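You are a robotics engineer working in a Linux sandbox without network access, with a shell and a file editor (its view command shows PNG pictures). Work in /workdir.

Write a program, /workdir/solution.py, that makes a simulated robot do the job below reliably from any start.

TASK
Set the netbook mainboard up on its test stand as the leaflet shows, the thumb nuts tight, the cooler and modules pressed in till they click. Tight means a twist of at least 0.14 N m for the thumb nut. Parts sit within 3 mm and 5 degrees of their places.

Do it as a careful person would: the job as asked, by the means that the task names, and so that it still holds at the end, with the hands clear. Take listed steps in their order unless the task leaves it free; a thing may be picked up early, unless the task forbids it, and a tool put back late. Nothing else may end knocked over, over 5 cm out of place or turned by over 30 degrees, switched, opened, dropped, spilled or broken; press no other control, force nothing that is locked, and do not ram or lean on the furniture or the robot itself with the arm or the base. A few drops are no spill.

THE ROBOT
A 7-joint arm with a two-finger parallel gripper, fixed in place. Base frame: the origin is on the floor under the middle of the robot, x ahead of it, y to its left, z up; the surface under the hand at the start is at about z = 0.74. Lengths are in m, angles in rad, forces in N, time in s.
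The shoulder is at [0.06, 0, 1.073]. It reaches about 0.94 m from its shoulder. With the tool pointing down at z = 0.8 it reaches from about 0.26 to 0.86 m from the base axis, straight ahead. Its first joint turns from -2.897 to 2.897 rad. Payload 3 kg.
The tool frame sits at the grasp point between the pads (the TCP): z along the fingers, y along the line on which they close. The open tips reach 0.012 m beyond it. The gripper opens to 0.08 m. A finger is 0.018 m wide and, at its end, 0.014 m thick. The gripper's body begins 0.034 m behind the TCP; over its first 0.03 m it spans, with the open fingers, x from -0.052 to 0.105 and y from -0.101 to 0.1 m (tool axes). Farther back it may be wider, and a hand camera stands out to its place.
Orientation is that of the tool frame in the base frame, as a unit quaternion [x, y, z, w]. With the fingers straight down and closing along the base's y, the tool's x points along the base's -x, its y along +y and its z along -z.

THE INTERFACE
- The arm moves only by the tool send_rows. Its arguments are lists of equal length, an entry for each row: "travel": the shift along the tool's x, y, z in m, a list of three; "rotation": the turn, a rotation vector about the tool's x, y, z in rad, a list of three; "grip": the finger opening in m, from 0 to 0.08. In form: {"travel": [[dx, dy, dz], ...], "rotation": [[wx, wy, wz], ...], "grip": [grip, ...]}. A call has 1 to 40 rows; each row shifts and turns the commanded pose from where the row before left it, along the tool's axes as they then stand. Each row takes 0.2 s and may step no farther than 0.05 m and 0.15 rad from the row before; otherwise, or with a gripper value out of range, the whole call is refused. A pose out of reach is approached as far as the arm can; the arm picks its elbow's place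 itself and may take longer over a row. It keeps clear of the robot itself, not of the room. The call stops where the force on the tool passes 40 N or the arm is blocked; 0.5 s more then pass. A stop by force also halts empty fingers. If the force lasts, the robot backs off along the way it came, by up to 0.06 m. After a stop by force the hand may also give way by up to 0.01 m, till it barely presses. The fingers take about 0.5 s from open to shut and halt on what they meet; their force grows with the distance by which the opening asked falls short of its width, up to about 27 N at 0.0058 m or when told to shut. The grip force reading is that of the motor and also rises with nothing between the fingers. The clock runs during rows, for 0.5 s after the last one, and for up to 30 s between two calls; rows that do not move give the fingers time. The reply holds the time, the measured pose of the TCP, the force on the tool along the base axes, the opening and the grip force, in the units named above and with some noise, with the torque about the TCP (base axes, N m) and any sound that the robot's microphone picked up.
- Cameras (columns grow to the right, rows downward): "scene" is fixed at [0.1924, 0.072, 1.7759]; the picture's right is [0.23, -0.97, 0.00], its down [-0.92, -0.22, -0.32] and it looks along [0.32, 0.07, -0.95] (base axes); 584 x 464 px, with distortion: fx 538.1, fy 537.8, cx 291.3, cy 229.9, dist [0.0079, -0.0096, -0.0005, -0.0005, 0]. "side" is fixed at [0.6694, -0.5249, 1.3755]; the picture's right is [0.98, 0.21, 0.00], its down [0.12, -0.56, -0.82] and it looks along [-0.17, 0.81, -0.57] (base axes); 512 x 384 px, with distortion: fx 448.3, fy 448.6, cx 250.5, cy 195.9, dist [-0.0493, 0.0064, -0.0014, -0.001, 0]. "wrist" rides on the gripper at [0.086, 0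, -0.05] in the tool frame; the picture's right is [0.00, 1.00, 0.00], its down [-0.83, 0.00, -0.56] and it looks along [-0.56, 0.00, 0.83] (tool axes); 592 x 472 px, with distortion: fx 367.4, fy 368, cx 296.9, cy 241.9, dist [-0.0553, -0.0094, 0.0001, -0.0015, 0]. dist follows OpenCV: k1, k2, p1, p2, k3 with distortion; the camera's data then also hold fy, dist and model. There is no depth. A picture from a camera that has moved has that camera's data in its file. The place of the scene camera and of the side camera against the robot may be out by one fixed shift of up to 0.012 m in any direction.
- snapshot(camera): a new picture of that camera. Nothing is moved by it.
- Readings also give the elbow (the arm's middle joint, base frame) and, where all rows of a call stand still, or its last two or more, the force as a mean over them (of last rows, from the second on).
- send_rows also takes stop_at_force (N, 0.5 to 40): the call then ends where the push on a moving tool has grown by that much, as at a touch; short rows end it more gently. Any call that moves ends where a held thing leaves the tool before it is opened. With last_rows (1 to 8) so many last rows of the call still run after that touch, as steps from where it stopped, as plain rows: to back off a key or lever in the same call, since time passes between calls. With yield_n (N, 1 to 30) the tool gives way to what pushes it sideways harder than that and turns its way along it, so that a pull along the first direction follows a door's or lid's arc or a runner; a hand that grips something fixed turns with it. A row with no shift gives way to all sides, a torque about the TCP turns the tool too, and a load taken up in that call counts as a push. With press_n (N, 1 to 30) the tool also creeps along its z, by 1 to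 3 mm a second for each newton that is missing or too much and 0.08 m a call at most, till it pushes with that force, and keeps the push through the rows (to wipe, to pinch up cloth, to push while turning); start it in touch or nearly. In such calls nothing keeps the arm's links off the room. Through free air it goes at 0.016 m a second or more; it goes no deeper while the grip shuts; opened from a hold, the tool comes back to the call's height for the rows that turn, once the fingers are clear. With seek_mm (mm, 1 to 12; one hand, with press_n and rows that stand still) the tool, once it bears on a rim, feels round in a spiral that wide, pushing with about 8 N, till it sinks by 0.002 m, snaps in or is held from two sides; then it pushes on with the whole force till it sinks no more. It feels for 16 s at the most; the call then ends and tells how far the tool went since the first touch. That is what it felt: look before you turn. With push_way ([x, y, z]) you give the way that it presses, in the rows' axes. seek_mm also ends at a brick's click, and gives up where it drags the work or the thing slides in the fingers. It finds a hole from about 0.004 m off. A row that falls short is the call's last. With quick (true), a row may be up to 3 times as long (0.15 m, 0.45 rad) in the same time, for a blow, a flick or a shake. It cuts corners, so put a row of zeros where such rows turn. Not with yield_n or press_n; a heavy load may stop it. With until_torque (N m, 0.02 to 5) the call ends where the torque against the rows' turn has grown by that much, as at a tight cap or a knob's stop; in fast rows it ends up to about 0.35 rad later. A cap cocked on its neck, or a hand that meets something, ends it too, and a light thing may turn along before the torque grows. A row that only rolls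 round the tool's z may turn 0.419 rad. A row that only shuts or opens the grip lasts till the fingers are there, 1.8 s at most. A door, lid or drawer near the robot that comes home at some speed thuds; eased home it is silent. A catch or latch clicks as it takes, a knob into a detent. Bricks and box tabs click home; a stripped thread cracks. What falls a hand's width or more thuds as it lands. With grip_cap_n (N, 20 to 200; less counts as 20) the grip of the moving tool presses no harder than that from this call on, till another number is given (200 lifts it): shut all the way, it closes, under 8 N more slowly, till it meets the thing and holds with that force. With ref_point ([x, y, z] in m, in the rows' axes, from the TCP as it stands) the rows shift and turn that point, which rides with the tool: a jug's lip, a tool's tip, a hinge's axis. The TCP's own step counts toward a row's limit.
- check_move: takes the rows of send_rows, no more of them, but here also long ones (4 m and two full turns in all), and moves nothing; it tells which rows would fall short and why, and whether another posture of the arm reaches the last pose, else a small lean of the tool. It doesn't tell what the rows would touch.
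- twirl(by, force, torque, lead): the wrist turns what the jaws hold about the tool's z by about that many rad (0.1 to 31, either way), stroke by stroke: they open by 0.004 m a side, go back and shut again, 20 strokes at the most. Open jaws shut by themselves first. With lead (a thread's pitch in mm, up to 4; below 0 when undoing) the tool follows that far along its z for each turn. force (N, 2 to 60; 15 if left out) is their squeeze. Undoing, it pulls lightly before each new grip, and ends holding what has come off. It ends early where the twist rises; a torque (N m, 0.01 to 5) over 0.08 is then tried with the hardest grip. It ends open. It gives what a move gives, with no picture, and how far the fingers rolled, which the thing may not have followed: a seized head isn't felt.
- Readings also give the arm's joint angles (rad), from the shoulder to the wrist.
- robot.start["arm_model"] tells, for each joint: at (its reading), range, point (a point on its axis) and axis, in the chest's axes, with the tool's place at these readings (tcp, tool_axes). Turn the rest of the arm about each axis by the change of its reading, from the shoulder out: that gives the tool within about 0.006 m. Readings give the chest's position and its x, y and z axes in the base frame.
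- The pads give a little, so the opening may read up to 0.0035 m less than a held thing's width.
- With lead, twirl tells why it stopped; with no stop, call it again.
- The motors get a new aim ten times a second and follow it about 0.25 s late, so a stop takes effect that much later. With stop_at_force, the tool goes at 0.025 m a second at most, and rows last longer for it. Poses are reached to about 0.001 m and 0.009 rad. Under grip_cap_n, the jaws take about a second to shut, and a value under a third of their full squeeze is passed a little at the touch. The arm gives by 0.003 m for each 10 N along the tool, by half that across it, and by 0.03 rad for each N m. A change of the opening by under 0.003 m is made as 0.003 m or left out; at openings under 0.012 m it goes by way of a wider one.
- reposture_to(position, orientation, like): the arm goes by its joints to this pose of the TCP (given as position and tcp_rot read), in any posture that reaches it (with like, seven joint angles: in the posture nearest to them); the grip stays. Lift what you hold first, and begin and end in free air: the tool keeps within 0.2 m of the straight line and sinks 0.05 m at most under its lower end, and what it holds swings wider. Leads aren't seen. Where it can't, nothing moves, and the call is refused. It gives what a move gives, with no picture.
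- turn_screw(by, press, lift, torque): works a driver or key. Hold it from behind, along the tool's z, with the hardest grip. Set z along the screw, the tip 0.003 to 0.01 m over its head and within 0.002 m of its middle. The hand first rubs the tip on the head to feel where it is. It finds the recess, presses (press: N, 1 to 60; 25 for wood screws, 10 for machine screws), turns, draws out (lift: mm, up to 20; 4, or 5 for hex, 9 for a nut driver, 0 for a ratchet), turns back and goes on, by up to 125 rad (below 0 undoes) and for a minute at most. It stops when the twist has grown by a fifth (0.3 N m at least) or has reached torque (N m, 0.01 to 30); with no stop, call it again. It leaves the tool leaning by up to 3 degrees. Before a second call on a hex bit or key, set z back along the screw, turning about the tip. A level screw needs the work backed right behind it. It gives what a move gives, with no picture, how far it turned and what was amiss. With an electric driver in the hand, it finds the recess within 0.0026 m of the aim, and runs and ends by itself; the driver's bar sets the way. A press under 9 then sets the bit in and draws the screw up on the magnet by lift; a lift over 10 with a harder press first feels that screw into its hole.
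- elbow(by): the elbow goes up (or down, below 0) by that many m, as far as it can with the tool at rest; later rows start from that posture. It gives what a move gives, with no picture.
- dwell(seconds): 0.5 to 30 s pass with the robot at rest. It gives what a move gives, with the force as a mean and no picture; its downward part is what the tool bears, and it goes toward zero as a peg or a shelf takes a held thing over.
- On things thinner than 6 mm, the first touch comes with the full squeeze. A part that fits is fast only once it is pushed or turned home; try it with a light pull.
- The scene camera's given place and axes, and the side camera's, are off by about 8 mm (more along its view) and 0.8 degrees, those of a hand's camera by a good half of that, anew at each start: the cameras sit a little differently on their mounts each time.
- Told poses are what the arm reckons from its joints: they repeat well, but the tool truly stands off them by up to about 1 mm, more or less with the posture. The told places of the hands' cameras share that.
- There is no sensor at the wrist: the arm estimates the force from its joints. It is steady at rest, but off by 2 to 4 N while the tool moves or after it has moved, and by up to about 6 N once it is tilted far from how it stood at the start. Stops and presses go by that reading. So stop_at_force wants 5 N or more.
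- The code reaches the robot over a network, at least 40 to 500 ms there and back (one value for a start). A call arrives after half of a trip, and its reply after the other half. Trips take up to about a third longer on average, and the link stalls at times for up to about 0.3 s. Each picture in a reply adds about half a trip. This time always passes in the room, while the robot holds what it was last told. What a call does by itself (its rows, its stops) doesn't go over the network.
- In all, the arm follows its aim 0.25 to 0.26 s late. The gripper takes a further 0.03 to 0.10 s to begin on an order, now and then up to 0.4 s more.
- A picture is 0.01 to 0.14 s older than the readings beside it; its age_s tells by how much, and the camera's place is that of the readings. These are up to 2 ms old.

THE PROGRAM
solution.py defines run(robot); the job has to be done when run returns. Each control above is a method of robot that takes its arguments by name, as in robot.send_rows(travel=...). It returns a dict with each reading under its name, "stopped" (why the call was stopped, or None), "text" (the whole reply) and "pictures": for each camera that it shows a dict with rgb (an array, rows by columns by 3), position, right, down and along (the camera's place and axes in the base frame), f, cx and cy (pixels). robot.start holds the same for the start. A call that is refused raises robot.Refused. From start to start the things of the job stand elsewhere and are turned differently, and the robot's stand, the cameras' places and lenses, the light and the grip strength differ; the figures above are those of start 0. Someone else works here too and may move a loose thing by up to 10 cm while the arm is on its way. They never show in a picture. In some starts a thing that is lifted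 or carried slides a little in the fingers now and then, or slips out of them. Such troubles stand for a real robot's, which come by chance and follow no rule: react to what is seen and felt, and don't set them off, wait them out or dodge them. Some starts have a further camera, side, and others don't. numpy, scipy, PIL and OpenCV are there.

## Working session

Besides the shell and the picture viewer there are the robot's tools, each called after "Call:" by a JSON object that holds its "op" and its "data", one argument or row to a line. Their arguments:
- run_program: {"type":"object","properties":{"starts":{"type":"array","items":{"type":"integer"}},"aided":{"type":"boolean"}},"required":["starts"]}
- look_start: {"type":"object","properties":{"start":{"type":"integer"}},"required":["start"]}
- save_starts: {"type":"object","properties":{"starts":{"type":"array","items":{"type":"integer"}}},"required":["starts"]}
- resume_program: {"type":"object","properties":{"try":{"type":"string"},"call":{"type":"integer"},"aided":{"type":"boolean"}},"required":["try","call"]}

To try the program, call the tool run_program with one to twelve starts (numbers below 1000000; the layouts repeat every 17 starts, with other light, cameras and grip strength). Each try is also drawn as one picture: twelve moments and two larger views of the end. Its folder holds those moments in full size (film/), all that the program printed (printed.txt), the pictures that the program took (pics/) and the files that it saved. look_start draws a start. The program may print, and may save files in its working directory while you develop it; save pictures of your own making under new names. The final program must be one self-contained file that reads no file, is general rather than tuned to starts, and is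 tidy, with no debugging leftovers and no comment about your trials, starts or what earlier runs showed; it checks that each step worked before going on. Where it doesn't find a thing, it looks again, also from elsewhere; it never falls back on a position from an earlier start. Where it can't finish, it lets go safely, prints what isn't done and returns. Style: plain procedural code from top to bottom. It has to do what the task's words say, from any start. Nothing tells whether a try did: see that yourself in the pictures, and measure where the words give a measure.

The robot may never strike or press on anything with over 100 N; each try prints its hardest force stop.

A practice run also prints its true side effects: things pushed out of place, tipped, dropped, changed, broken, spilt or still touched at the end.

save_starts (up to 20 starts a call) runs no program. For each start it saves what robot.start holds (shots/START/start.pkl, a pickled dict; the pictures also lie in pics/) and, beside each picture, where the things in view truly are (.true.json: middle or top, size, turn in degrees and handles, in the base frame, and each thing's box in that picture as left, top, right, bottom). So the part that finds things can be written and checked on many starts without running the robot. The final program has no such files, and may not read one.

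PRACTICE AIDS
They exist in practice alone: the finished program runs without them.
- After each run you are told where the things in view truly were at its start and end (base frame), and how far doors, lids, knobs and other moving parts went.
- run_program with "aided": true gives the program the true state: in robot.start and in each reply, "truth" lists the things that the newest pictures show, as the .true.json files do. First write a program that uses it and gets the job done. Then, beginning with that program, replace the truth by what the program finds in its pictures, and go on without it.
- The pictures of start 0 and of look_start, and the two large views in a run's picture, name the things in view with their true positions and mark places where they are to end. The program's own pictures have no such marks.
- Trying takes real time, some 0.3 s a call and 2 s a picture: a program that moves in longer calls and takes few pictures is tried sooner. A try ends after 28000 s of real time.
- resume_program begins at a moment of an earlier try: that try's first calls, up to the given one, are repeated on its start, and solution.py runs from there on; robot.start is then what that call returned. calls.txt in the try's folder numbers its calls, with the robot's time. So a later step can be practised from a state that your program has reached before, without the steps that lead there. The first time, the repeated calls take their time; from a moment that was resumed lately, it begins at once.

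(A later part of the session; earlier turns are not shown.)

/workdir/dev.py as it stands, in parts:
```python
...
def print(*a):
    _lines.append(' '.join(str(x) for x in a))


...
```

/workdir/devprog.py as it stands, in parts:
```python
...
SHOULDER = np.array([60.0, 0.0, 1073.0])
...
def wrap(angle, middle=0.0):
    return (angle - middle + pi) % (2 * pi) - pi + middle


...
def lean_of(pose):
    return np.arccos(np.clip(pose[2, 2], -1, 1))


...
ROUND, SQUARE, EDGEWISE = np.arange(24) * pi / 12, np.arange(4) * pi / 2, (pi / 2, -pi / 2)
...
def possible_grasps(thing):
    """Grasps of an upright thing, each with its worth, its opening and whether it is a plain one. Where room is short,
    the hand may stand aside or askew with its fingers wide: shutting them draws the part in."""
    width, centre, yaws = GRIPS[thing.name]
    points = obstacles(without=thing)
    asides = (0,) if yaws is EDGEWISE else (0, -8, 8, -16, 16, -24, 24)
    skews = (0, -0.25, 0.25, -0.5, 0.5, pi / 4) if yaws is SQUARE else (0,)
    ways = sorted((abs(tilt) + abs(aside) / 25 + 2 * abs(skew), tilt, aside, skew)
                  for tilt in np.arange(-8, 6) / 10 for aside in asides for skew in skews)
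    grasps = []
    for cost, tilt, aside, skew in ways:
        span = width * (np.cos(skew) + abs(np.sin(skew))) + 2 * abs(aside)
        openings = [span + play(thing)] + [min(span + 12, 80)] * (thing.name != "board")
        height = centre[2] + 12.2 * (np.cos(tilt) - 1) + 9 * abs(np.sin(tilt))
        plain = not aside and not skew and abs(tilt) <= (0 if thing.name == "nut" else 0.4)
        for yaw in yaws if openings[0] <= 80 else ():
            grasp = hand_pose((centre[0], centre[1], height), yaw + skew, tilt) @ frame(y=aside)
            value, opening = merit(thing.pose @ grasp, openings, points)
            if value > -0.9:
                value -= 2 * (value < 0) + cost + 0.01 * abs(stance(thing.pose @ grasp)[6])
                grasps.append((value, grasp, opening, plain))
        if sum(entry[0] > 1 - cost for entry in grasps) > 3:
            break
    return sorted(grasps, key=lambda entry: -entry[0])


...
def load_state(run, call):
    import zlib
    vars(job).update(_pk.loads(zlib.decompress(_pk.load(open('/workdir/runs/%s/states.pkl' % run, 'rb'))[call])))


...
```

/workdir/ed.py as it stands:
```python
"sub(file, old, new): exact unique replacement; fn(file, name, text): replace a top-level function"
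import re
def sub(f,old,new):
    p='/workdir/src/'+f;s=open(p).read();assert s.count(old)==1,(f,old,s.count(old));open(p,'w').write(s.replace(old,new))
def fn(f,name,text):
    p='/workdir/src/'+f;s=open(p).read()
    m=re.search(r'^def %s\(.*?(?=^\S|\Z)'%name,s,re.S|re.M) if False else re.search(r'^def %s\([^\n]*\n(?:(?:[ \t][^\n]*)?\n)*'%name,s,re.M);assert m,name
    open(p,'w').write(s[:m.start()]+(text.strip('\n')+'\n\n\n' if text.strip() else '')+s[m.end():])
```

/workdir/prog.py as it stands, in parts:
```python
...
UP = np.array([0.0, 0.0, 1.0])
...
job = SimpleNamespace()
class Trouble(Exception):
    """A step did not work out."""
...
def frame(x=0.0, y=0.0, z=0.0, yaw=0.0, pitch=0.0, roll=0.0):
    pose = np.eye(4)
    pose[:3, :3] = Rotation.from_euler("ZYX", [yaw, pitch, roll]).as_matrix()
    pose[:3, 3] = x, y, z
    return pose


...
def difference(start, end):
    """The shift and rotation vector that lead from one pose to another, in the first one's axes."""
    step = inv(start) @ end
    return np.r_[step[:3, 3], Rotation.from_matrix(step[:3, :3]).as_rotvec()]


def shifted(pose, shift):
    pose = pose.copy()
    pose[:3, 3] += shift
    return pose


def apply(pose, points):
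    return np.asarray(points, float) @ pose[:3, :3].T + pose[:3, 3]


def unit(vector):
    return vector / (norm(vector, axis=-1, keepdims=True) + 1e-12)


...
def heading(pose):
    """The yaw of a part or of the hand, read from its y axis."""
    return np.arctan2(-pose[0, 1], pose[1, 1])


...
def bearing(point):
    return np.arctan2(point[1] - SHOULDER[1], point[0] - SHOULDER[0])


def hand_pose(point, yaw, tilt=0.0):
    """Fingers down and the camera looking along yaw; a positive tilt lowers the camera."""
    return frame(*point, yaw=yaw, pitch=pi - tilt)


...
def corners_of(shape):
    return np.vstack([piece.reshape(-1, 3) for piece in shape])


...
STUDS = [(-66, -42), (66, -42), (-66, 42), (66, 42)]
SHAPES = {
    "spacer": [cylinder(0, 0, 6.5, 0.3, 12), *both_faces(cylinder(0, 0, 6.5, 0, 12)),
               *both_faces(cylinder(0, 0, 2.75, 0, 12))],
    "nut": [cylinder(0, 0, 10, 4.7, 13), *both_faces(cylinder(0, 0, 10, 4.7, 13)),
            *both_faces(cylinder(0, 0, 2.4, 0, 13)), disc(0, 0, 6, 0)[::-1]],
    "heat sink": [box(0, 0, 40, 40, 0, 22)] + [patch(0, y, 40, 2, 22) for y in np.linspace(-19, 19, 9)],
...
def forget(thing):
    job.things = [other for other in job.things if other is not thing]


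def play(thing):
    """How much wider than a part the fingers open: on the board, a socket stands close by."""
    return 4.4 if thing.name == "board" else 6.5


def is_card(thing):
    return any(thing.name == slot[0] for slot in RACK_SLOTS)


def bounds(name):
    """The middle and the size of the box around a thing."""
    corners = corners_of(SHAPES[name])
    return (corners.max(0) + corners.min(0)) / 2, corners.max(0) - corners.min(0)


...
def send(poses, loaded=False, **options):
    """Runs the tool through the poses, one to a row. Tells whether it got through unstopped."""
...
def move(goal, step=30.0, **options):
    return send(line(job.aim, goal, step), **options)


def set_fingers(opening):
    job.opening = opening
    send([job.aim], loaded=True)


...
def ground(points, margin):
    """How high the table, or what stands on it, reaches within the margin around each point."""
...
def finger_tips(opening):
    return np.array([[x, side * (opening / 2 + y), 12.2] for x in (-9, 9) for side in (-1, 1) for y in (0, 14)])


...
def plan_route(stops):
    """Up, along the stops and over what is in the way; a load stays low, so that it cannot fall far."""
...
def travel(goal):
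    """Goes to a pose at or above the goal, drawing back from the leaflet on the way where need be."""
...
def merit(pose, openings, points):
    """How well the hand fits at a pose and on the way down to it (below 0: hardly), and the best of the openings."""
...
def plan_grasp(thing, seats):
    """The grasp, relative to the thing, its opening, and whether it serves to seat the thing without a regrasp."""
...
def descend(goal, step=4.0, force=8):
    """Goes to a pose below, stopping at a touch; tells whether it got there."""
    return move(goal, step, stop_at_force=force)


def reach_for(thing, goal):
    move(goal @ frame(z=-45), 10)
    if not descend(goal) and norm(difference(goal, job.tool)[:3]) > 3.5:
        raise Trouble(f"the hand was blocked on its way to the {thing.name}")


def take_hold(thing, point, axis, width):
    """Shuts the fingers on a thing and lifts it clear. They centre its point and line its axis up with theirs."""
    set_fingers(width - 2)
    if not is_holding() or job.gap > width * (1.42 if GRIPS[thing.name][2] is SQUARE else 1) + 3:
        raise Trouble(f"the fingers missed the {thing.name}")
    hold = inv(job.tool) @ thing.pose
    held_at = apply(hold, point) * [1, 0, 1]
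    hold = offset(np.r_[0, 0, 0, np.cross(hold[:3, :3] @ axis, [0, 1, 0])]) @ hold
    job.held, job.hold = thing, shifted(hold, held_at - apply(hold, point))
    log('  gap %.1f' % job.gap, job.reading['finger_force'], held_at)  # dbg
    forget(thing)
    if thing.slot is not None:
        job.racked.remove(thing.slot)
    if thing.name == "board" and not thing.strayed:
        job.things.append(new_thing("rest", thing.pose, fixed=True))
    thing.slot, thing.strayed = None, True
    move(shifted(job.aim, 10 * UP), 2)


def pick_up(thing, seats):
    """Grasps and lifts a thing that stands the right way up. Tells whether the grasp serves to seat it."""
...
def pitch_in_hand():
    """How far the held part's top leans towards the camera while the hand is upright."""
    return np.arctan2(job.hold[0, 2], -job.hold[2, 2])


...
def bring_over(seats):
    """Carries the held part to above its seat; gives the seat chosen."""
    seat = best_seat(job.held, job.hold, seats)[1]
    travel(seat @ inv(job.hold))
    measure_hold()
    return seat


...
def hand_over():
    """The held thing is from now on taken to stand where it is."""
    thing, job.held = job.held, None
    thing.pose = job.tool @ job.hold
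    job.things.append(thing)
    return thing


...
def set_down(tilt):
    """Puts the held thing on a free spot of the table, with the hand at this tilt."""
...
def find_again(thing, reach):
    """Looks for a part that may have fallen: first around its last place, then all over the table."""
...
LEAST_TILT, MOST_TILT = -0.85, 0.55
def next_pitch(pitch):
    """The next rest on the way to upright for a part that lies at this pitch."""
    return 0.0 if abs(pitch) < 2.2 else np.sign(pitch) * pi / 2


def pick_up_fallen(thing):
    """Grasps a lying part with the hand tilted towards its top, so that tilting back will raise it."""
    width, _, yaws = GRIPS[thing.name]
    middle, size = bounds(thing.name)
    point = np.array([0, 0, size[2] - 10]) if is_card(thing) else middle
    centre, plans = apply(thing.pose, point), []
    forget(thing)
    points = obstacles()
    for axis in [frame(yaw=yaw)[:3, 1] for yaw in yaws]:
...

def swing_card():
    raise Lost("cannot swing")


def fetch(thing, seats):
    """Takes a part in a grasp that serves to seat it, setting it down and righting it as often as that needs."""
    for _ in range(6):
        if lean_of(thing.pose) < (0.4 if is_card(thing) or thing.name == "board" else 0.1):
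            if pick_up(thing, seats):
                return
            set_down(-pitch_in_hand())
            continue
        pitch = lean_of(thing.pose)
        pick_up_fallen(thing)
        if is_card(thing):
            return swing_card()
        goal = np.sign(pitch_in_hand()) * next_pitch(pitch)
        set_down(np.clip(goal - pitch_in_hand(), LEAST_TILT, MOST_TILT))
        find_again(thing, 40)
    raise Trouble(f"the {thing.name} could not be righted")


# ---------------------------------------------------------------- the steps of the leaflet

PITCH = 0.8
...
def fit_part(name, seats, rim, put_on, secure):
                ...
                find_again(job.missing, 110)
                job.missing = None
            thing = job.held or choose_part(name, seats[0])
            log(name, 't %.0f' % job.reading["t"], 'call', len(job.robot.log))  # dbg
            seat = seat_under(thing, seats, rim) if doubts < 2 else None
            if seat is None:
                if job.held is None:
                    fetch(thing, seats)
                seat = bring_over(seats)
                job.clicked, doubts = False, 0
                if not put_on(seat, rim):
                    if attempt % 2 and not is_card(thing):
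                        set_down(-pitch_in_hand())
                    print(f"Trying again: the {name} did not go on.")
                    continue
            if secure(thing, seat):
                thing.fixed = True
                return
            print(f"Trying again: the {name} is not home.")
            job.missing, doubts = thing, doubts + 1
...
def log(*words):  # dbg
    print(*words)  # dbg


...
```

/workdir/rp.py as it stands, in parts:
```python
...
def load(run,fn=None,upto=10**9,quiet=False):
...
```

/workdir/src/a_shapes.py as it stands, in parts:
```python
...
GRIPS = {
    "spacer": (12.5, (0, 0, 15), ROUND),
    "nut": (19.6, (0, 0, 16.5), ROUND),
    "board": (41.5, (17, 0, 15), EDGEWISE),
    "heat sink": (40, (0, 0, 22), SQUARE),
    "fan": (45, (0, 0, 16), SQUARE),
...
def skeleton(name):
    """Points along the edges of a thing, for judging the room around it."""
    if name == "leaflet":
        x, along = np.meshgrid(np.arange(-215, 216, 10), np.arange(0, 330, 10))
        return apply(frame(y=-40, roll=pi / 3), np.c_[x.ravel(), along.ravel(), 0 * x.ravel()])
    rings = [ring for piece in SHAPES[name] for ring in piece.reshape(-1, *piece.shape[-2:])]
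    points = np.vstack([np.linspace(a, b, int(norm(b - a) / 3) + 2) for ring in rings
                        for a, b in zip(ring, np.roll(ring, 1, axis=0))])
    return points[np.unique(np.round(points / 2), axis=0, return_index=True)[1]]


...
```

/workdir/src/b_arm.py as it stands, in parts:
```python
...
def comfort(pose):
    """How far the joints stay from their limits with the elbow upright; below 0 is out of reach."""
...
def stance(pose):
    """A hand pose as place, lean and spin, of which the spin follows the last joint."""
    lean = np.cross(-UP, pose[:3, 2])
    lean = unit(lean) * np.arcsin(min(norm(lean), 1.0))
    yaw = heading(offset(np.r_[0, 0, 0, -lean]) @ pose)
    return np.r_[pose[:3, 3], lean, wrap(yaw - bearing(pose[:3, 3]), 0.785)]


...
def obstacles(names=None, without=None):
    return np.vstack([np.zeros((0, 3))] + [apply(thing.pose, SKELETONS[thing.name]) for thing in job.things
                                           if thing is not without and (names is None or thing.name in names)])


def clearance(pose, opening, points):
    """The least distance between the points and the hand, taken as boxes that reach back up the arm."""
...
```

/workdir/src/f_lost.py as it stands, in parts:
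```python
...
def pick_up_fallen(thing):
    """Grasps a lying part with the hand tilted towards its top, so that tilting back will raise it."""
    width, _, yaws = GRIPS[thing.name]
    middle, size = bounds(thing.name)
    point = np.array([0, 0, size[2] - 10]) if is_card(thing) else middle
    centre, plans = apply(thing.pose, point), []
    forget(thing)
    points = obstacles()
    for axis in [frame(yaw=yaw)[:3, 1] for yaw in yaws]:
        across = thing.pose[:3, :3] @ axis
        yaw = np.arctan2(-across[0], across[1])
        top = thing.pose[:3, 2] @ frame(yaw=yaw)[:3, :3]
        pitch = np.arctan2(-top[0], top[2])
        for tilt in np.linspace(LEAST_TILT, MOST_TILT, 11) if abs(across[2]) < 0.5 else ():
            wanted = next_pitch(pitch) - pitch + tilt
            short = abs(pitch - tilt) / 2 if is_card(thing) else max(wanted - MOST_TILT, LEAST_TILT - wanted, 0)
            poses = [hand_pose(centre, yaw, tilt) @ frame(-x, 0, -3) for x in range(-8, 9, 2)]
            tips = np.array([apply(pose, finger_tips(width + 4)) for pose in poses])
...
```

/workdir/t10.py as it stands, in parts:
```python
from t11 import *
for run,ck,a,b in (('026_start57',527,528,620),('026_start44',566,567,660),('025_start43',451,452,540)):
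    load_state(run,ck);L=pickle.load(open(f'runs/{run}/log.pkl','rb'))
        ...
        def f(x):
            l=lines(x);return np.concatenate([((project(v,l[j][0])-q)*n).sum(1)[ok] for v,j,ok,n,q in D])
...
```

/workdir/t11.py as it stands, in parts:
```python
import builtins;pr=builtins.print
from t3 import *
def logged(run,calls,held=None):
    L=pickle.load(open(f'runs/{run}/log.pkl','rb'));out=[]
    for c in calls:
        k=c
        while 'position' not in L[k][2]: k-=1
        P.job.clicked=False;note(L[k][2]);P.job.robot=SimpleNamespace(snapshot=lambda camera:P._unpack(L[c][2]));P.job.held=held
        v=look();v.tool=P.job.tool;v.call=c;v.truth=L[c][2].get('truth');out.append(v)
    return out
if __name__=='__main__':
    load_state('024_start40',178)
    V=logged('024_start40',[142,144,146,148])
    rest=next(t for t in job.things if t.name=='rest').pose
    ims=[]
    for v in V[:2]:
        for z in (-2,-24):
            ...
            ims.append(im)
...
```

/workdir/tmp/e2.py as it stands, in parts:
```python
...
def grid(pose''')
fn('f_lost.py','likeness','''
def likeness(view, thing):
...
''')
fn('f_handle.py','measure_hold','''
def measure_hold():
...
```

```bash
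cd /workdir && python3 - <<'E'
s=open('t10.py').read()
s=s.replace("for run,ck,a,b in (('026_start57',527,528,620),('026_start44',566,567,660),('025_start43',451,452,540)):","import glob\nfor run in [f[5:] for f in sorted(glob.glob('runs/026*')+glob.glob('runs/025*4[16]'))]:\n    ck=b=min(pickle.load(open(f'runs/{run}/states.pkl','rb')));a=ck-13")
open('t10.py','w').write(s)
E
python3 t10.py | cut -c1-130
```

```text
025_start41 dx dy dyaw*200 dw dang*200 [ 0.5 10.4  1.5 -0.6  6.7] 0.309658996525118 214 angle 61.9287932840265
025_start46 dx dy dyaw*200 dw dang*200 [1.2 6.8 1.1 1.6 8.6] 0.747558637706733 261 angle 62.47635563751114
026_start43 dx dy dyaw*200 dw dang*200 [0.6 6.1 0.6 0.7 9.9] 0.5055556115375693 342 angle 62.841748127307525
026_start44 dx dy dyaw*200 dw dang*200 [ 0.3  9.1  3.  -0.5 10.3] 0.4604529975065069 208 angle 62.95298949486164
026_start47 dx dy dyaw*200 dw dang*200 [ 0.   8.2  2.4 -0.4 10. ] 0.45546240749956984 207 angle 62.87449483003003
026_start52 dx dy dyaw*200 dw dang*200 [ 0.1  7.4  0.4 -0.3 15.8] 0.7774370126461178 236 angle 64.5308999389071
026_start53 dx dy dyaw*200 dw dang*200 [0.4 6.5 0.3 0.1 8. ] 0.5674892138849938 303 angle 62.29231052315639
026_start54 dx dy dyaw*200 dw dang*200 [ 0.1  2.9  3.2 -0.2 11.2] 0.4847669394182697 201 angle 63.21873180776532
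026_start56 dx dy dyaw*200 dw dang*200 [ 0.2  5.3 -0.1  0.2  9. ] 0.5134916187061547 327 angle 62.56828737910503
026_start57 dx dy dyaw*200 dw dang*200 [ 0.3  5.8  0.4  0.4 10.4] 0.5128118455219088 306 angle 62.968636065791024
026_start58 dx dy dyaw*200 dw dang*200 [ 0.9  6.3  0.5  1.1 11.8] 0.5329546266644118 257 angle 63.393587230737054
026_start63 dx dy dyaw*200 dw dang*200 [1.8 6.6 0.4 1.5 2.2] 0.44970488162157246 263 angle 60.64238181485029
```

```bash
cd /workdir && cat > tmp/e1.py <<'E'
import sys; sys.path.insert(0,'/workdir')
from ed import *
sub('a_shapes.py','''np.meshgrid(np.arange(-215, 216, 10), np.arange(0, 330, 10))
        return apply(frame(y=-40, roll=pi / 3), np.c_''','''np.meshgrid(np.linspace(-211, 211, 43), np.arange(0, 330, 10))
        return apply(frame(y=-35, roll=1.08), np.c_''')
E
python3 tmp/e1.py && ./build && cat > t10.py <<'E'
from t11 import *
import time
for run,c,name,place in (('026_start44',566,'heat sink',frame(-24,0,1.5)),('026_start57',527,'nut',frame(-66,-42)),('025_start43',451,'nut',frame(-66,-42))):
    load_state(run,c)
    th=[t for t in job.things if t.name==name and not t.fixed][0]
    for yaw in (0,.08,.16):
      if name=='nut': th.pose=th.pose@frame(yaw=yaw)
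      try:
        t=time.time();g,o,d=plan_grasp(th,[job.board@place@frame(yaw=y) for y in GRIPS[name][2]]);pr(stance(th.pose@g),inv(g)[:3,3],heading(g).round(2),o,d,merit(th.pose@g,[o],obstacles(without=th))[0].round(2),round(time.time()-t,1))
      except Trouble as e: pr(e)
E
python3 t10.py
```

```text
[834.2 339.7 764.9   0.3  -0.4   0.    3.3] [-11.9  -0.   21.8] 1.82 60.652655238606705 False 0.54 0.5
[834.2 339.7 764.9   0.3  -0.4   0.    3.3] [-11.9  -0.   21.8] 1.82 60.652655238606705 False 0.54 0.5
[834.2 339.7 764.9   0.3  -0.4   0.    3.3] [-11.9  -0.   21.8] 1.82 60.652655238606705 False 0.54 0.5
there is no room to grasp the nut
there is no room to grasp the nut
there is no room to grasp the nut
[884.6 294.7 760.1   0.3  -0.6   0.    3.3] [-12.5  -8.   14.9] 1.31 47.6 False -0.05 1.0
[859.9 313.2 760.1   0.6  -0.3   0.    3.8] [-12.5  24.   14.9] 1.83 79.6 False 0.44 0.9
[891.5 280.2 760.1   0.3  -0.6   0.    3.3] [-12.5 -24.   14.9] 1.05 79.6 False 0.26 1.0
```

```bash
cd /workdir && cat > ik.py <<'E'
from t11 import *
am=pickle.load(open('runs/025_start43/log.pkl','rb'))[0][2]['arm_model']
AT=np.array(am['at']);RG=np.array(am['range']);PT=np.array(am['point'])*1e3+[0,0,1073];AX=unit(np.array(am['axis']))
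T0=np.eye(4);T0[:3,:3]=np.array(am['tool_axes']).T;T0[:3,3]=np.array(am['tcp'])*1e3+[0,0,1073]
def fk(q):
    T=np.eye(4);R=Rotation.from_rotvec(AX*(q-AT)[:,None]).as_matrix()
    for r,p in zip(R,PT):
        M=np.eye(4);M[:3,:3]=r;M[:3,3]=p-r@p;T=T@M
    return T@T0
def ik(pose,q0):
    f=lambda q:np.r_[difference(pose,fk(q))*[1,1,1,200,200,200],.3*q[2]]
    r=least_squares(f,np.clip(q0,RG[:,0]+.03,RG[:,1]-.03),bounds=(RG[:,0]+.02,RG[:,1]-.02),max_nfev=60);return r.x,norm(r.fun[:6])
if __name__=='__main__':
    np.set_printoptions(precision=2)
    load_state('026_start57',527)
    th=[t for t in job.things if t.name=='nut' and not t.fixed][0];pts=obstacles(without=th);pts=pts[norm(pts-th.pose[:3,3],axis=1)<250];b=bearing(th.pose[:3,3])
    for tilt in (-.7,-.8,-.88):
      for aside in (0,20):
        for rel in (3.4,3.5,3.6,3.7):
            pose=hand_pose(th.pose[:3,3]+UP*(16.5+12.2*(np.cos(tilt)-1)+9*abs(np.sin(tilt))),b+rel,tilt)@frame(y=aside)
            r=clearance(pose,26+2*abs(aside),pts)
            if r<-2: continue
            o=[ik(pose,np.array([b,1.2,s,.7,0,1.2,q7])) for q7 in (-3.3,1.9) for s in (0,)]
            pr(tilt,aside,rel,'ease %.2f room %.1f'%(comfort(pose),r),*['%s %.1f'%x for x in o])
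E
python3 ik.py
```

```text
-0.7 0 3.6 ease -0.22 room -1.6 [-0.01  1.71  1.07  0.61 -0.89  0.52 -3.63] 1.7 [ 0.57  1.62 -0.79  0.53  1.56  0.68  2.06] 1.0
-0.7 0 3.7 ease -0.10 room 3.6 [-0.1   1.71  1.15  0.72 -1.03  0.54 -3.63] 12.9 [ 0.35  1.57 -0.08  0.47  0.79  0.61  2.06] 2.0
-0.7 20 3.6 ease -0.21 room -1.6 [-0.02  1.71  1.07  0.59 -0.9   0.52 -3.63] 10.8 [ 0.52  1.65 -0.79  0.47  1.55  0.69  2.06] 8.9
-0.7 20 3.7 ease -0.27 room 3.6 [-0.09  1.71  1.15  0.69 -1.03  0.54 -3.63] 22.6 [0.3  1.57 0.05 0.47 0.64 0.59 2.06] 12.1
-0.8 0 3.6 ease -0.11 room 2.0 [-0.07  1.71  1.06  0.72 -0.89  0.37 -3.63] 4.0 [0.29 1.48 0.16 0.68 0.71 0.37 1.98] 0.0
-0.8 0 3.7 ease -0.06 room 7.2 [-0.14  1.71  1.12  0.81 -1.01  0.41 -3.63] 16.5 [0.28 1.51 0.17 0.6  0.71 0.48 1.9 ] 0.0
-0.8 20 3.6 ease -0.12 room 2.0 [-0.07  1.71  1.06  0.69 -0.89  0.38 -3.63] 12.5 [0.29 1.6  0.12 0.47 0.67 0.46 2.06] 3.4
-0.8 20 3.7 ease -0.21 room 7.2 [-0.13  1.71  1.12  0.76 -1.    0.42 -3.63] 25.6 [0.17 1.63 0.51 0.47 0.21 0.5  2.06] 7.5
-0.88 0 3.6 ease -0.09 room 3.8 [-0.11  1.71  1.04  0.79 -0.88  0.26 -3.63] 8.2 [0.33 1.48 0.08 0.68 1.04 0.36 1.75] 0.0
-0.88 0 3.7 ease -0.08 room 8.8 [-0.16  1.71  1.1   0.86 -0.99  0.3  -3.63] 21.1 [0.24 1.5  0.26 0.65 0.79 0.42 1.75] 0.0
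-0.88 20 3.5 ease -0.12 room -1.6 [-0.03  1.71  0.96  0.68 -0.74  0.24 -3.63] 4.4 [0.29 1.56 0.2  0.58 0.74 0.29 1.99] 0.0
-0.88 20 3.6 ease -0.10 room 3.8 [-0.1   1.71  1.04  0.76 -0.88  0.28 -3.63] 16.3 [0.18 1.65 0.54 0.47 0.26 0.38 2.06] 0.5
-0.88 20 3.7 ease -0.18 room 8.8 [-0.15  1.71  1.1   0.82 -0.98  0.32 -3.63] 29.7 [0.11 1.69 0.77 0.47 0.   0.45 2.02] 5.1
```

```bash
cd /workdir && cat > tmp/e1.py <<'E'
import sys; sys.path.insert(0,'/workdir')
from ed import *
fn('b_arm.py','comfort','''
def posture(pose):
    """How far the joints stay from their limits with the elbow upright, and the last joint's angle for that."""
    axis, spins = pose[:3, 2], np.linspace(-3.9, 2.3, 240)
    link = np.outer(np.sin(spins), pose[:3, 1]) - np.outer(np.cos(spins), pose[:3, 0])
    wrist = pose[:3, 3] - 207 * axis - 88 * link - SHOULDER
    span, outward, hinge = norm(wrist, axis=1), unit(wrist * [1, 1, 0]), np.cross(link, axis)
    bend = np.arccos(np.clip((392.8 ** 2 + span ** 2 - 326.6 ** 2) / (2 * 392.8 * span), -1, 1))
    dip = (np.arcsin(-wrist[:, 2] / span) + bend + 0.2116)[:, None]
    forearm = outward * np.cos(dip) - UP * np.sin(dip)
    roll = np.arccos(np.clip((hinge * np.cross(UP, outward)).sum(1), -1, 1))
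    pitch = np.arctan2((forearm * link).sum(1), forearm @ axis)
    margins = np.min([(718 - span) / 60, (span - 222) / 60, 0.9 - roll, pitch + 0.35, spins + 3.58, 1.98 - spins,
                      1 - 25 * abs((forearm * hinge).sum(1))], axis=0)
    return margins.max(), spins[margins.argmax()]


def comfort(pose):
    """Below 0, a pose is out of reach."""
    return posture(pose)[0]
''')
sub('b_arm.py','wrap(yaw - bearing(pose[:3, 3]), 0.785)]','wrap(yaw - bearing(pose[:3, 3]), -posture(pose)[1])]')
sub('f_handle.py','''    skews = (0, -0.25, 0.25, -0.5, 0.5, pi / 4) if yaws is SQUARE else (0,)
''','''    skews = (0, -0.25, 0.25, -0.5, 0.5, pi / 4) if yaws is SQUARE else (0, -0.09, 0.09) if yaws is ROUND else (0,)
''')
sub('f_handle.py','for tilt in np.arange(-8, 6) / 10 for','for tilt in np.r_[-0.87, np.arange(-8, 6) / 10] for')
sub('f_handle.py','''        height = centre[2] + 12.2 * (np.cos(tilt) - 1) + 9 * abs(np.sin(tilt))
        plain''','''        depth = 7 * (abs(tilt) > 0.45)
        height = centre[2] - 12.2 + (12.2 - depth) * np.cos(tilt) + 9 * abs(np.sin(tilt))
        plain''')
sub('f_handle.py','@ frame(y=aside)','@ frame(0, aside, -depth)')
E
cp devprog.py tmp/oldprog.py; python3 tmp/e1.py && ./build && python3 t10.py; cat > t20.py <<'E'
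import sys;sys.path.insert(0,'tmp')
import oldprog as O
from t11 import *
g=np.random.default_rng(0);d=[]
for i in range(3000):
    r=g.uniform(230,880);p=hand_pose(SHOULDER+[r,0,g.uniform(-310,-50)],g.uniform(-pi,pi),g.choice([0,0,g.uniform(-.85,.55)]))
    a,b=O.comfort(p),comfort(p);d.append((a,b,abs(O.stance(p)[6]-stance(p)[6]),r,lean_of(p@frame(roll=pi))))
d=np.array(d);np.set_printoptions(precision=2)
pr('old ok new not',((d[:,0]>.05)&(d[:,1]<0)).sum(),'new ok old not',((d[:,1]>.05)&(d[:,0]<0)).sum(),'branch differs (ok)',((d[:,2]>1)&(d[:,1]>0)).sum(),'of',(d[:,1]>0).sum())
pr(d[(d[:,1]>.05)&(d[:,0]<0)][:12]);pr(d[(d[:,2]>1)&(d[:,1]>0)][:8]);pr(d[(d[:,2]>1)&(d[:,4]<.01)][:5])
E
python3 t20.py
```

```text
[831.4 337.8 764.9   0.3  -0.4   0.    3.3] [-9.  -0.  23.4] 1.82 60.652655238606705 False 0.5 0.5
[831.4 337.8 764.9   0.3  -0.4   0.    3.3] [-9.  -0.  23.4] 1.82 60.652655238606705 False 0.5 0.5
[831.4 337.8 764.9   0.3  -0.4   0.    3.3] [-9.  -0.  23.4] 1.82 60.652655238606705 False 0.5 0.5
[873.1 312.5 760.3   0.6  -0.4   0.   -2.6] [-9.1  8.  17.8] 1.92 49.28229313131611 False 0.32 2.7
[873.1 312.6 760.3   0.6  -0.4   0.   -2.6] [-9.1  8.  17.8] 1.83 47.6 False 0.33 2.7
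[866.  314.9 760.3   0.6  -0.3   0.   -2.4] [-9.1 16.  17.8] 1.83 58.1 False 0.3 2.6
[878.2 298.2 760.1   0.6  -0.4   0.   -2.6] [-9.1 -0.  17.8] 1.74 33.28229313131611 False 0.34 2.8
[877.6 299.7 760.1   0.3  -0.5   0.    3.3] [-7.7  0.  18.3] 1.31 31.6 False 0.37 2.6
[877.6 299.8 760.1   0.3  -0.5   0.    3.3] [-7.7 -0.  18.3] 1.14 33.28229313131611 False 0.36 2.8
old ok new not 6 new ok old not 16 branch differs (ok) 2 of 2035
[[ -0.04   0.2    0.   327.38   0.  ]
 [ -0.06   0.17   0.   287.28   0.  ]
 [ -0.14   0.13   0.   285.54   0.  ]
 [ -0.25   0.08   0.   292.74   0.08]
 [ -0.45   0.31   0.   519.56   0.3 ]
 [ -0.11   0.15   0.   290.17   0.  ]
 [ -0.34   0.14   0.   557.45   0.43]
 [ -0.1    0.09   0.   292.14   0.  ]
 [ -0.11   0.15   0.   282.61   0.  ]
 [ -0.03   0.07   0.   454.51   0.  ]
 [ -0.12   0.13   0.   280.49   0.  ]
 [ -0.04   0.19   0.   291.04   0.  ]]
[[  0.04   0.07   6.28 807.28   0.45]
 [ -0.07   0.02   6.28 474.63   0.46]]
[[ -0.36  -0.32   6.28 514.76   0.  ]
 [ -0.88  -0.28   6.28 237.53   0.  ]
 [ -0.48  -0.43   6.28 276.44   0.  ]
 [ -0.36  -0.27   6.28 262.19   0.  ]
 [ -0.37  -0.29   6.28 734.18   0.  ]]
```

```bash
cd /workdir && cat > tmp/e1.py <<'E'
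import sys; sys.path.insert(0,'/workdir')
from ed import *
sub('b_arm.py','''    pitch = np.arctan2((forearm * link).sum(1), forearm @ axis)
    margins = np.min([(718 - span) / 60, (span - 222) / 60, 0.9 - roll, pitch + 0.35, spins + 3.58, 1.98 - spins,
                      1 - 25 * abs((forearm * hinge).sum(1))], axis=0)
    return margins.max(), spins[margins.argmax()]
''','''    k = np.argmin(25 * abs((forearm * hinge).sum(1)) + roll)
    pitch = np.arctan2(forearm[k] @ link[k], forearm[k] @ axis)
    return min((718 - span[k]) / 60, (span[k] - 222) / 60, 0.9 - roll[k], pitch + 0.35,
               spins[k] + 3.58, 1.98 - spins[k]), spins[k]
''')
sub('b_arm.py','np.linspace(-3.9, 2.3, 240)','np.linspace(-3.92, 2.35, 300)')
sub('f_lost.py','''    for axis in [frame(yaw=yaw)[:3, 1] for yaw in yaws]:
''','''    # Taken by its ends, a part cannot be raised, but it can be moved to where there is more room.
    for axis, span in [(frame(yaw=yaw)[:3, 1], width) for yaw in yaws] + [(UP, size[2]), (-UP, size[2])]:
''')
E
python3 tmp/e1.py && ./build && python3 t10.py; python3 t20.py
```

```text
[831.4 337.8 764.9   0.3  -0.4   0.    3.3] [-9.  -0.  23.4] 1.82 60.652655238606705 False 0.5 0.4
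[831.4 337.8 764.9   0.3  -0.4   0.    3.3] [-9.  -0.  23.4] 1.82 60.652655238606705 False 0.5 0.5
[831.4 337.8 764.9   0.3  -0.4   0.    3.3] [-9.  -0.  23.4] 1.82 60.652655238606705 False 0.5 0.5
[873.1 312.5 760.3   0.6  -0.4   0.   -2.6] [-9.1  8.  17.8] 1.92 49.28229313131611 False 0.06 2.5
[873.1 312.6 760.3   0.6  -0.4   0.   -2.6] [-9.1  8.  17.8] 1.83 47.6 False 0.06 2.5
[873.  311.9 760.3   0.6  -0.4   0.   -2.5] [-9.1  8.  17.8] 1.74 49.28229313131611 False 0.13 2.4
[877.  299.7 760.1   0.3  -0.6   0.    3.3] [-9.1  0.  17.8] 1.31 31.6 False 0.09 2.7
[878.2 298.2 760.1   0.5  -0.4   0.   -2.6] [-9.1 -0.  17.8] 1.66 33.28229313131611 False 0.06 2.6
[878.5 298.1 760.1   0.6  -0.4   0.   -2.5] [-9.1 -0.  17.8] 1.57 31.6 False 0.07 2.7
old ok new not 8 new ok old not 1 branch differs (ok) 1 of 1977
[[ -0.45   0.28   0.   519.56   0.3 ]]
[[  0.04   0.05   6.28 807.28   0.45]]
[]
```

```bash
cd /workdir
cat > tmp/e1.py <<'E'
import sys; sys.path.insert(0,'/workdir')
from ed import *
fn('f_lost.py','pick_up_fallen','''
def hinge_of(thing):
    """The point by which a fallen part is taken."""
    return np.array([0, 0, GRIPS[thing.name][1][2] - 4]) if is_card(thing) else bounds(thing.name)[0]


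def deepest_grasp(centre, yaw, tilt, span):
    """The hand pose that has a point farthest within the pads while the tips stay off the ground, and that depth."""
    shifts = np.arange(-8, 9, 2)
    poses = [hand_pose(centre, yaw, tilt) @ frame(-x, 0, -3) for x in shifts]
    tips = np.array([apply(pose, finger_tips(span + 4)) for pose in poses])
    backs = np.maximum((ground(tips, 1) + 0.3 - tips[..., 2]).max(1) / np.cos(tilt), 0)
    depths = np.minimum(9 - abs(shifts), 9.2 - backs)
    best = np.argmax(np.minimum(depths, 4.5) - 0.01 * abs(shifts))
    return poses[best] @ frame(z=-backs[best]), depths[best]


def pick_up_fallen(thing):
    """Grasps a lying part, if possible with the hand tilted so that tilting back will raise it. Gives the tilt for that.
    Taken by its ends, a part cannot be raised, but it can be moved to where there is more room."""
    width, _, yaws = GRIPS[thing.name]
    length = bounds(thing.name)[1][2]
    holds = [(frame(yaw=yaw)[:3, 1], width, hinge_of(thing)) for yaw in yaws]
    holds += [(end, length, bounds(thing.name)[0]) for end in (UP, -UP)]
    forget(thing)
    points, plans = obstacles(), []
    for axis, span, point in holds:
        across = thing.pose[:3, :3] @ axis
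        yaw = np.arctan2(-across[0], across[1])
        top = thing.pose[:3, 2] @ frame(yaw=yaw)[:3, :3]
        pitch = np.arctan2(-top[0], top[2])
        for tilt in np.linspace(LEAST_TILT, MOST_TILT, 11) if abs(across[2]) < 0.5 else ():
            pose, depth = deepest_grasp(apply(thing.pose, point), yaw, tilt, span)
            wanted = tilt if axis[2] else next_pitch(pitch) - pitch + tilt
            if axis[2]:
                short = 2.5 + abs(tilt)
            elif is_card(thing):
                short = abs(pitch - tilt) / 2 if depth > 4 else 0.8 + 2 * abs(tilt)
            else:
                short = max(wanted - MOST_TILT, LEAST_TILT - wanted, 0)
            value, opening = merit(pose, [span + 5, span + 10], points)
            if value > -0.3 and depth > -1.5:
                value = min(value, 0.6) - 2 * (value < 0) + 0.1 * min(depth, 4) - short - abs(across[2]) - 0.05 * abs(tilt)
                plans.append((value, pose @ frame(z=1.0 * (depth < 2.5)), opening, (point, axis, span), wanted))
    job.things.append(thing)
    if not plans:
        raise Trouble(f"there is no room to grasp the {thing.name}")
    _, pose, job.opening, grip, wanted = max(plans, key=lambda plan: plan[0])
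    log('  rescue lean %.0f hand' % (57.3 * lean_of(thing.pose)), stance(pose)[3:], apply(inv(pose) @ thing.pose, grip[0]), grip[1], job.opening, 'value %.2f' % _, 'call', len(job.robot.log))  # dbg
    travel(pose @ frame(z=-45))
    reach_for(thing, pose)
    log('  down', job.tool[2, 3] - job.table, job.reading["ft_force"])  # dbg
    take_hold(thing, *grip)
    return np.clip(wanted, LEAST_TILT, MOST_TILT)
''')
fn('f_lost.py','swing_card','''
def take_deeper():
    """Lays a card that is held by the very tips on top of a thumb nut, and takes it again farther in."""
    thing, pitch, choices = job.held, pitch_in_hand(), []
    points = obstacles()
    for x, y in STUDS:
        for yaw in heading(job.board) + SQUARE:
            pose = hand_pose((0, 0, 0), yaw, np.sign(pitch) * pi / 2 - pitch)
            corners = apply(pose @ job.hold, corners_of(SHAPES[thing.name]))
            underside_middle = np.r_[apply(pose @ job.hold, bounds(thing.name)[0] + UP)[:2], corners[:, 2].min()]
            pose = shifted(pose, apply(job.board, (x, y, 13)) - underside_middle)
            grasp = hand_pose(apply(pose @ job.hold, hinge_of(thing)) + 6 * UP, yaw)
            value = min(merit(grasp, [job.gap + play(thing)], points)[0], 0.8)
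            choices.append((value - 0.05 * abs(stance(grasp)[6] - stance(job.tool)[6]), pose, grasp))
    _, pose, grasp = max(choices, key=lambda choice: choice[0])
    travel(pose)
    descend(shifted(pose, 0.3 * UP), 1.5, 6)
    log('  deeper %.2f' % _, (job.tool - pose)[:3, 3], job.reading["ft_force"], 'call', len(job.robot.log))  # dbg
    set_fingers(job.gap + play(hand_over()))
    descend(grasp, 2)
    take_hold(thing, hinge_of(thing), np.sign(job.hold[1, 0]) * np.array([1, 0, 0]), GRIPS[thing.name][0])


def swing_card():
    """Stands a card up between the fingers: its contacts go under the board's edge and the hand swings round that."""
    pitch, hinge = pitch_in_hand(), hinge_of(job.held)
    pivot, arm = apply(job.hold, hinge), hinge[2] - 5.5
    thickness = 0.6 if bounds(job.held.name)[1][1] < 4 else 2.3
    leans = np.linspace(abs(pitch), -0.07, 20)
    arc = [(-14, 0, -2.5, abs(pitch)), (0, 0, -2.5, abs(pitch))] + [(0, 0, 0, lean) for lean in leans]
    edges = [frame(-78, 0, -2), frame(78, 0, -2, pi)]
    edges += [frame(x, -54 * side, -2, side * pi / 2) for x in (-24, 0, 24) for side in (1, -1)]
    points, choices = obstacles(), []
    for edge in edges:
        edge = job.board @ edge
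        poses = [hand_pose(apply(edge @ frame(back, pitch=pi / 2 - lean), (-arm, 0, gap - thickness)),
                           heading(edge) + pi * (pitch < 0)) @ frame(*-pivot) for back, _, gap, lean in arc]
        value = min(merit(pose, [job.gap], points)[0] for pose in poses[::3])
        choices.append((min(value, 0.4) - 0.02 * abs(stance(poses[0])[6] - stance(job.tool)[6]), edge, poses))
    _, edge, poses = max(choices, key=lambda choice: choice[0])
    log('  swing %.2f' % _, apply(inv(job.board), edge[:3, 3]), pivot, '%.2f' % pitch, 'call', len(job.robot.log))  # dbg
    travel(poses[0])
    if descend(poses[0], 2) and descend(poses[1], 2):
        job.hold = frame(*pivot) @ frame(pitch=pitch) @ frame(*-pivot) @ job.hold
        send(poses[2:], loaded=True, stop_at_force=25)
        log('  swung', (job.tool - poses[-1])[:3, 3], job.reading["ft_force"], job.reading["stopped"])  # dbg
    move(shifted(job.aim, -12 * edge[:3, 0]), 3)
''')
fn('f_lost.py','fetch','''
def fetch(thing, seats):
    """Takes a part in a grasp that serves to seat it, setting it down and righting it as often as that needs."""
    for _ in range(6):
        if lean_of(thing.pose) < (0.4 if is_card(thing) or thing.name == "board" else 0.1):
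            if pick_up(thing, seats):
                return
            set_down(-pitch_in_hand())
            continue
        tilt = pick_up_fallen(thing)
        if is_card(thing) and abs(job.hold[1, 0]) > 0.9:
            if apply(job.hold, hinge_of(thing))[2] > 9.5 and bounds(thing.name)[1][1] < 4:
                take_deeper()
            if abs(pitch_in_hand()) > 0.15:
                swing_card()
            return
        set_down(tilt)
        find_again(thing, 40)
    raise Trouble(f"the {thing.name} could not be righted")
''')
sub('f_handle.py','set_fingers(width - 2)','set_fingers(width - (3.5 if is_card(thing) and thing.strayed else 2))')
sub('g_steps.py','''                    if attempt % 2 and not is_card(thing):''','''                    if attempt % 2:''')
sub('g_steps.py','''                seat = bring_over(seats)
''','''                inject(thing)  # dbg
                seat = bring_over(seats)
''')
E
python3 tmp/e1.py; cat >> dev.py <<'E'


_INJECT = {}


def inject(thing):
    "fault injection: drop a part once, at a share of the way to the board"
    if _INJECT.get(thing.name):
        share = _INJECT[thing.name].pop(0)
        goal = job.aim.copy(); goal[:2, 3] += share * (job.board[:2, 3] - goal[:2, 3])
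        route = plan_route([job.aim, shifted(goal, 5 * UP)])
        send(route[:-2]); job.opening = job.gap + 8
        print('  injected drop', thing.name, len(job.robot.log))
        send(route[-2:] + [shifted(route[-1], 14 * unit((job.board[:3, 3] - goal[:3, 3]) * [1, 1, 0]))])
E
cat >> build <<'E'
if [ -n "$INJ" ]; then sed -i "s/^_INJECT = {}/_INJECT = $INJ/" solution.py; fi
E
grep -n " t .* call" runs/026_start54/out.txt | tail -9; python3 -c "
import numpy as np
from prog import *
e=frame(-78,0,-2)
for lean in (pi/2,pi/4,0): print(apply(e@frame(0,pitch=pi/2-lean),(-16,0,-.6)))
h=inv(hand_pose((0,0,25),pi/2))
for p in (.5,): 
    hh=frame(pitch=-p)@h; job.hold=hh; print(pitch_in_hand()); job.hold=frame(pitch=pitch_in_hand())@hh; print(pitch_in_hand())
"
```

```text
120:heat sink t 1509 call 554
131:fan t 1553 call 583
142:memory module t 1601 call 614
152:memory module t 1647 call 644
162:drive card t 1694 call 675
173:radio card t 1742 call 707
183:fault display t 1783 call 733
194:boot stick t 1842 call 778
204:clock battery t 1884 call 805
[-94.    0.   -2.6]
[-89.73797257   0.           8.88944443]
[-78.6   0.   14. ]
0.4999999999999999
2.2913414237815302e-17
```

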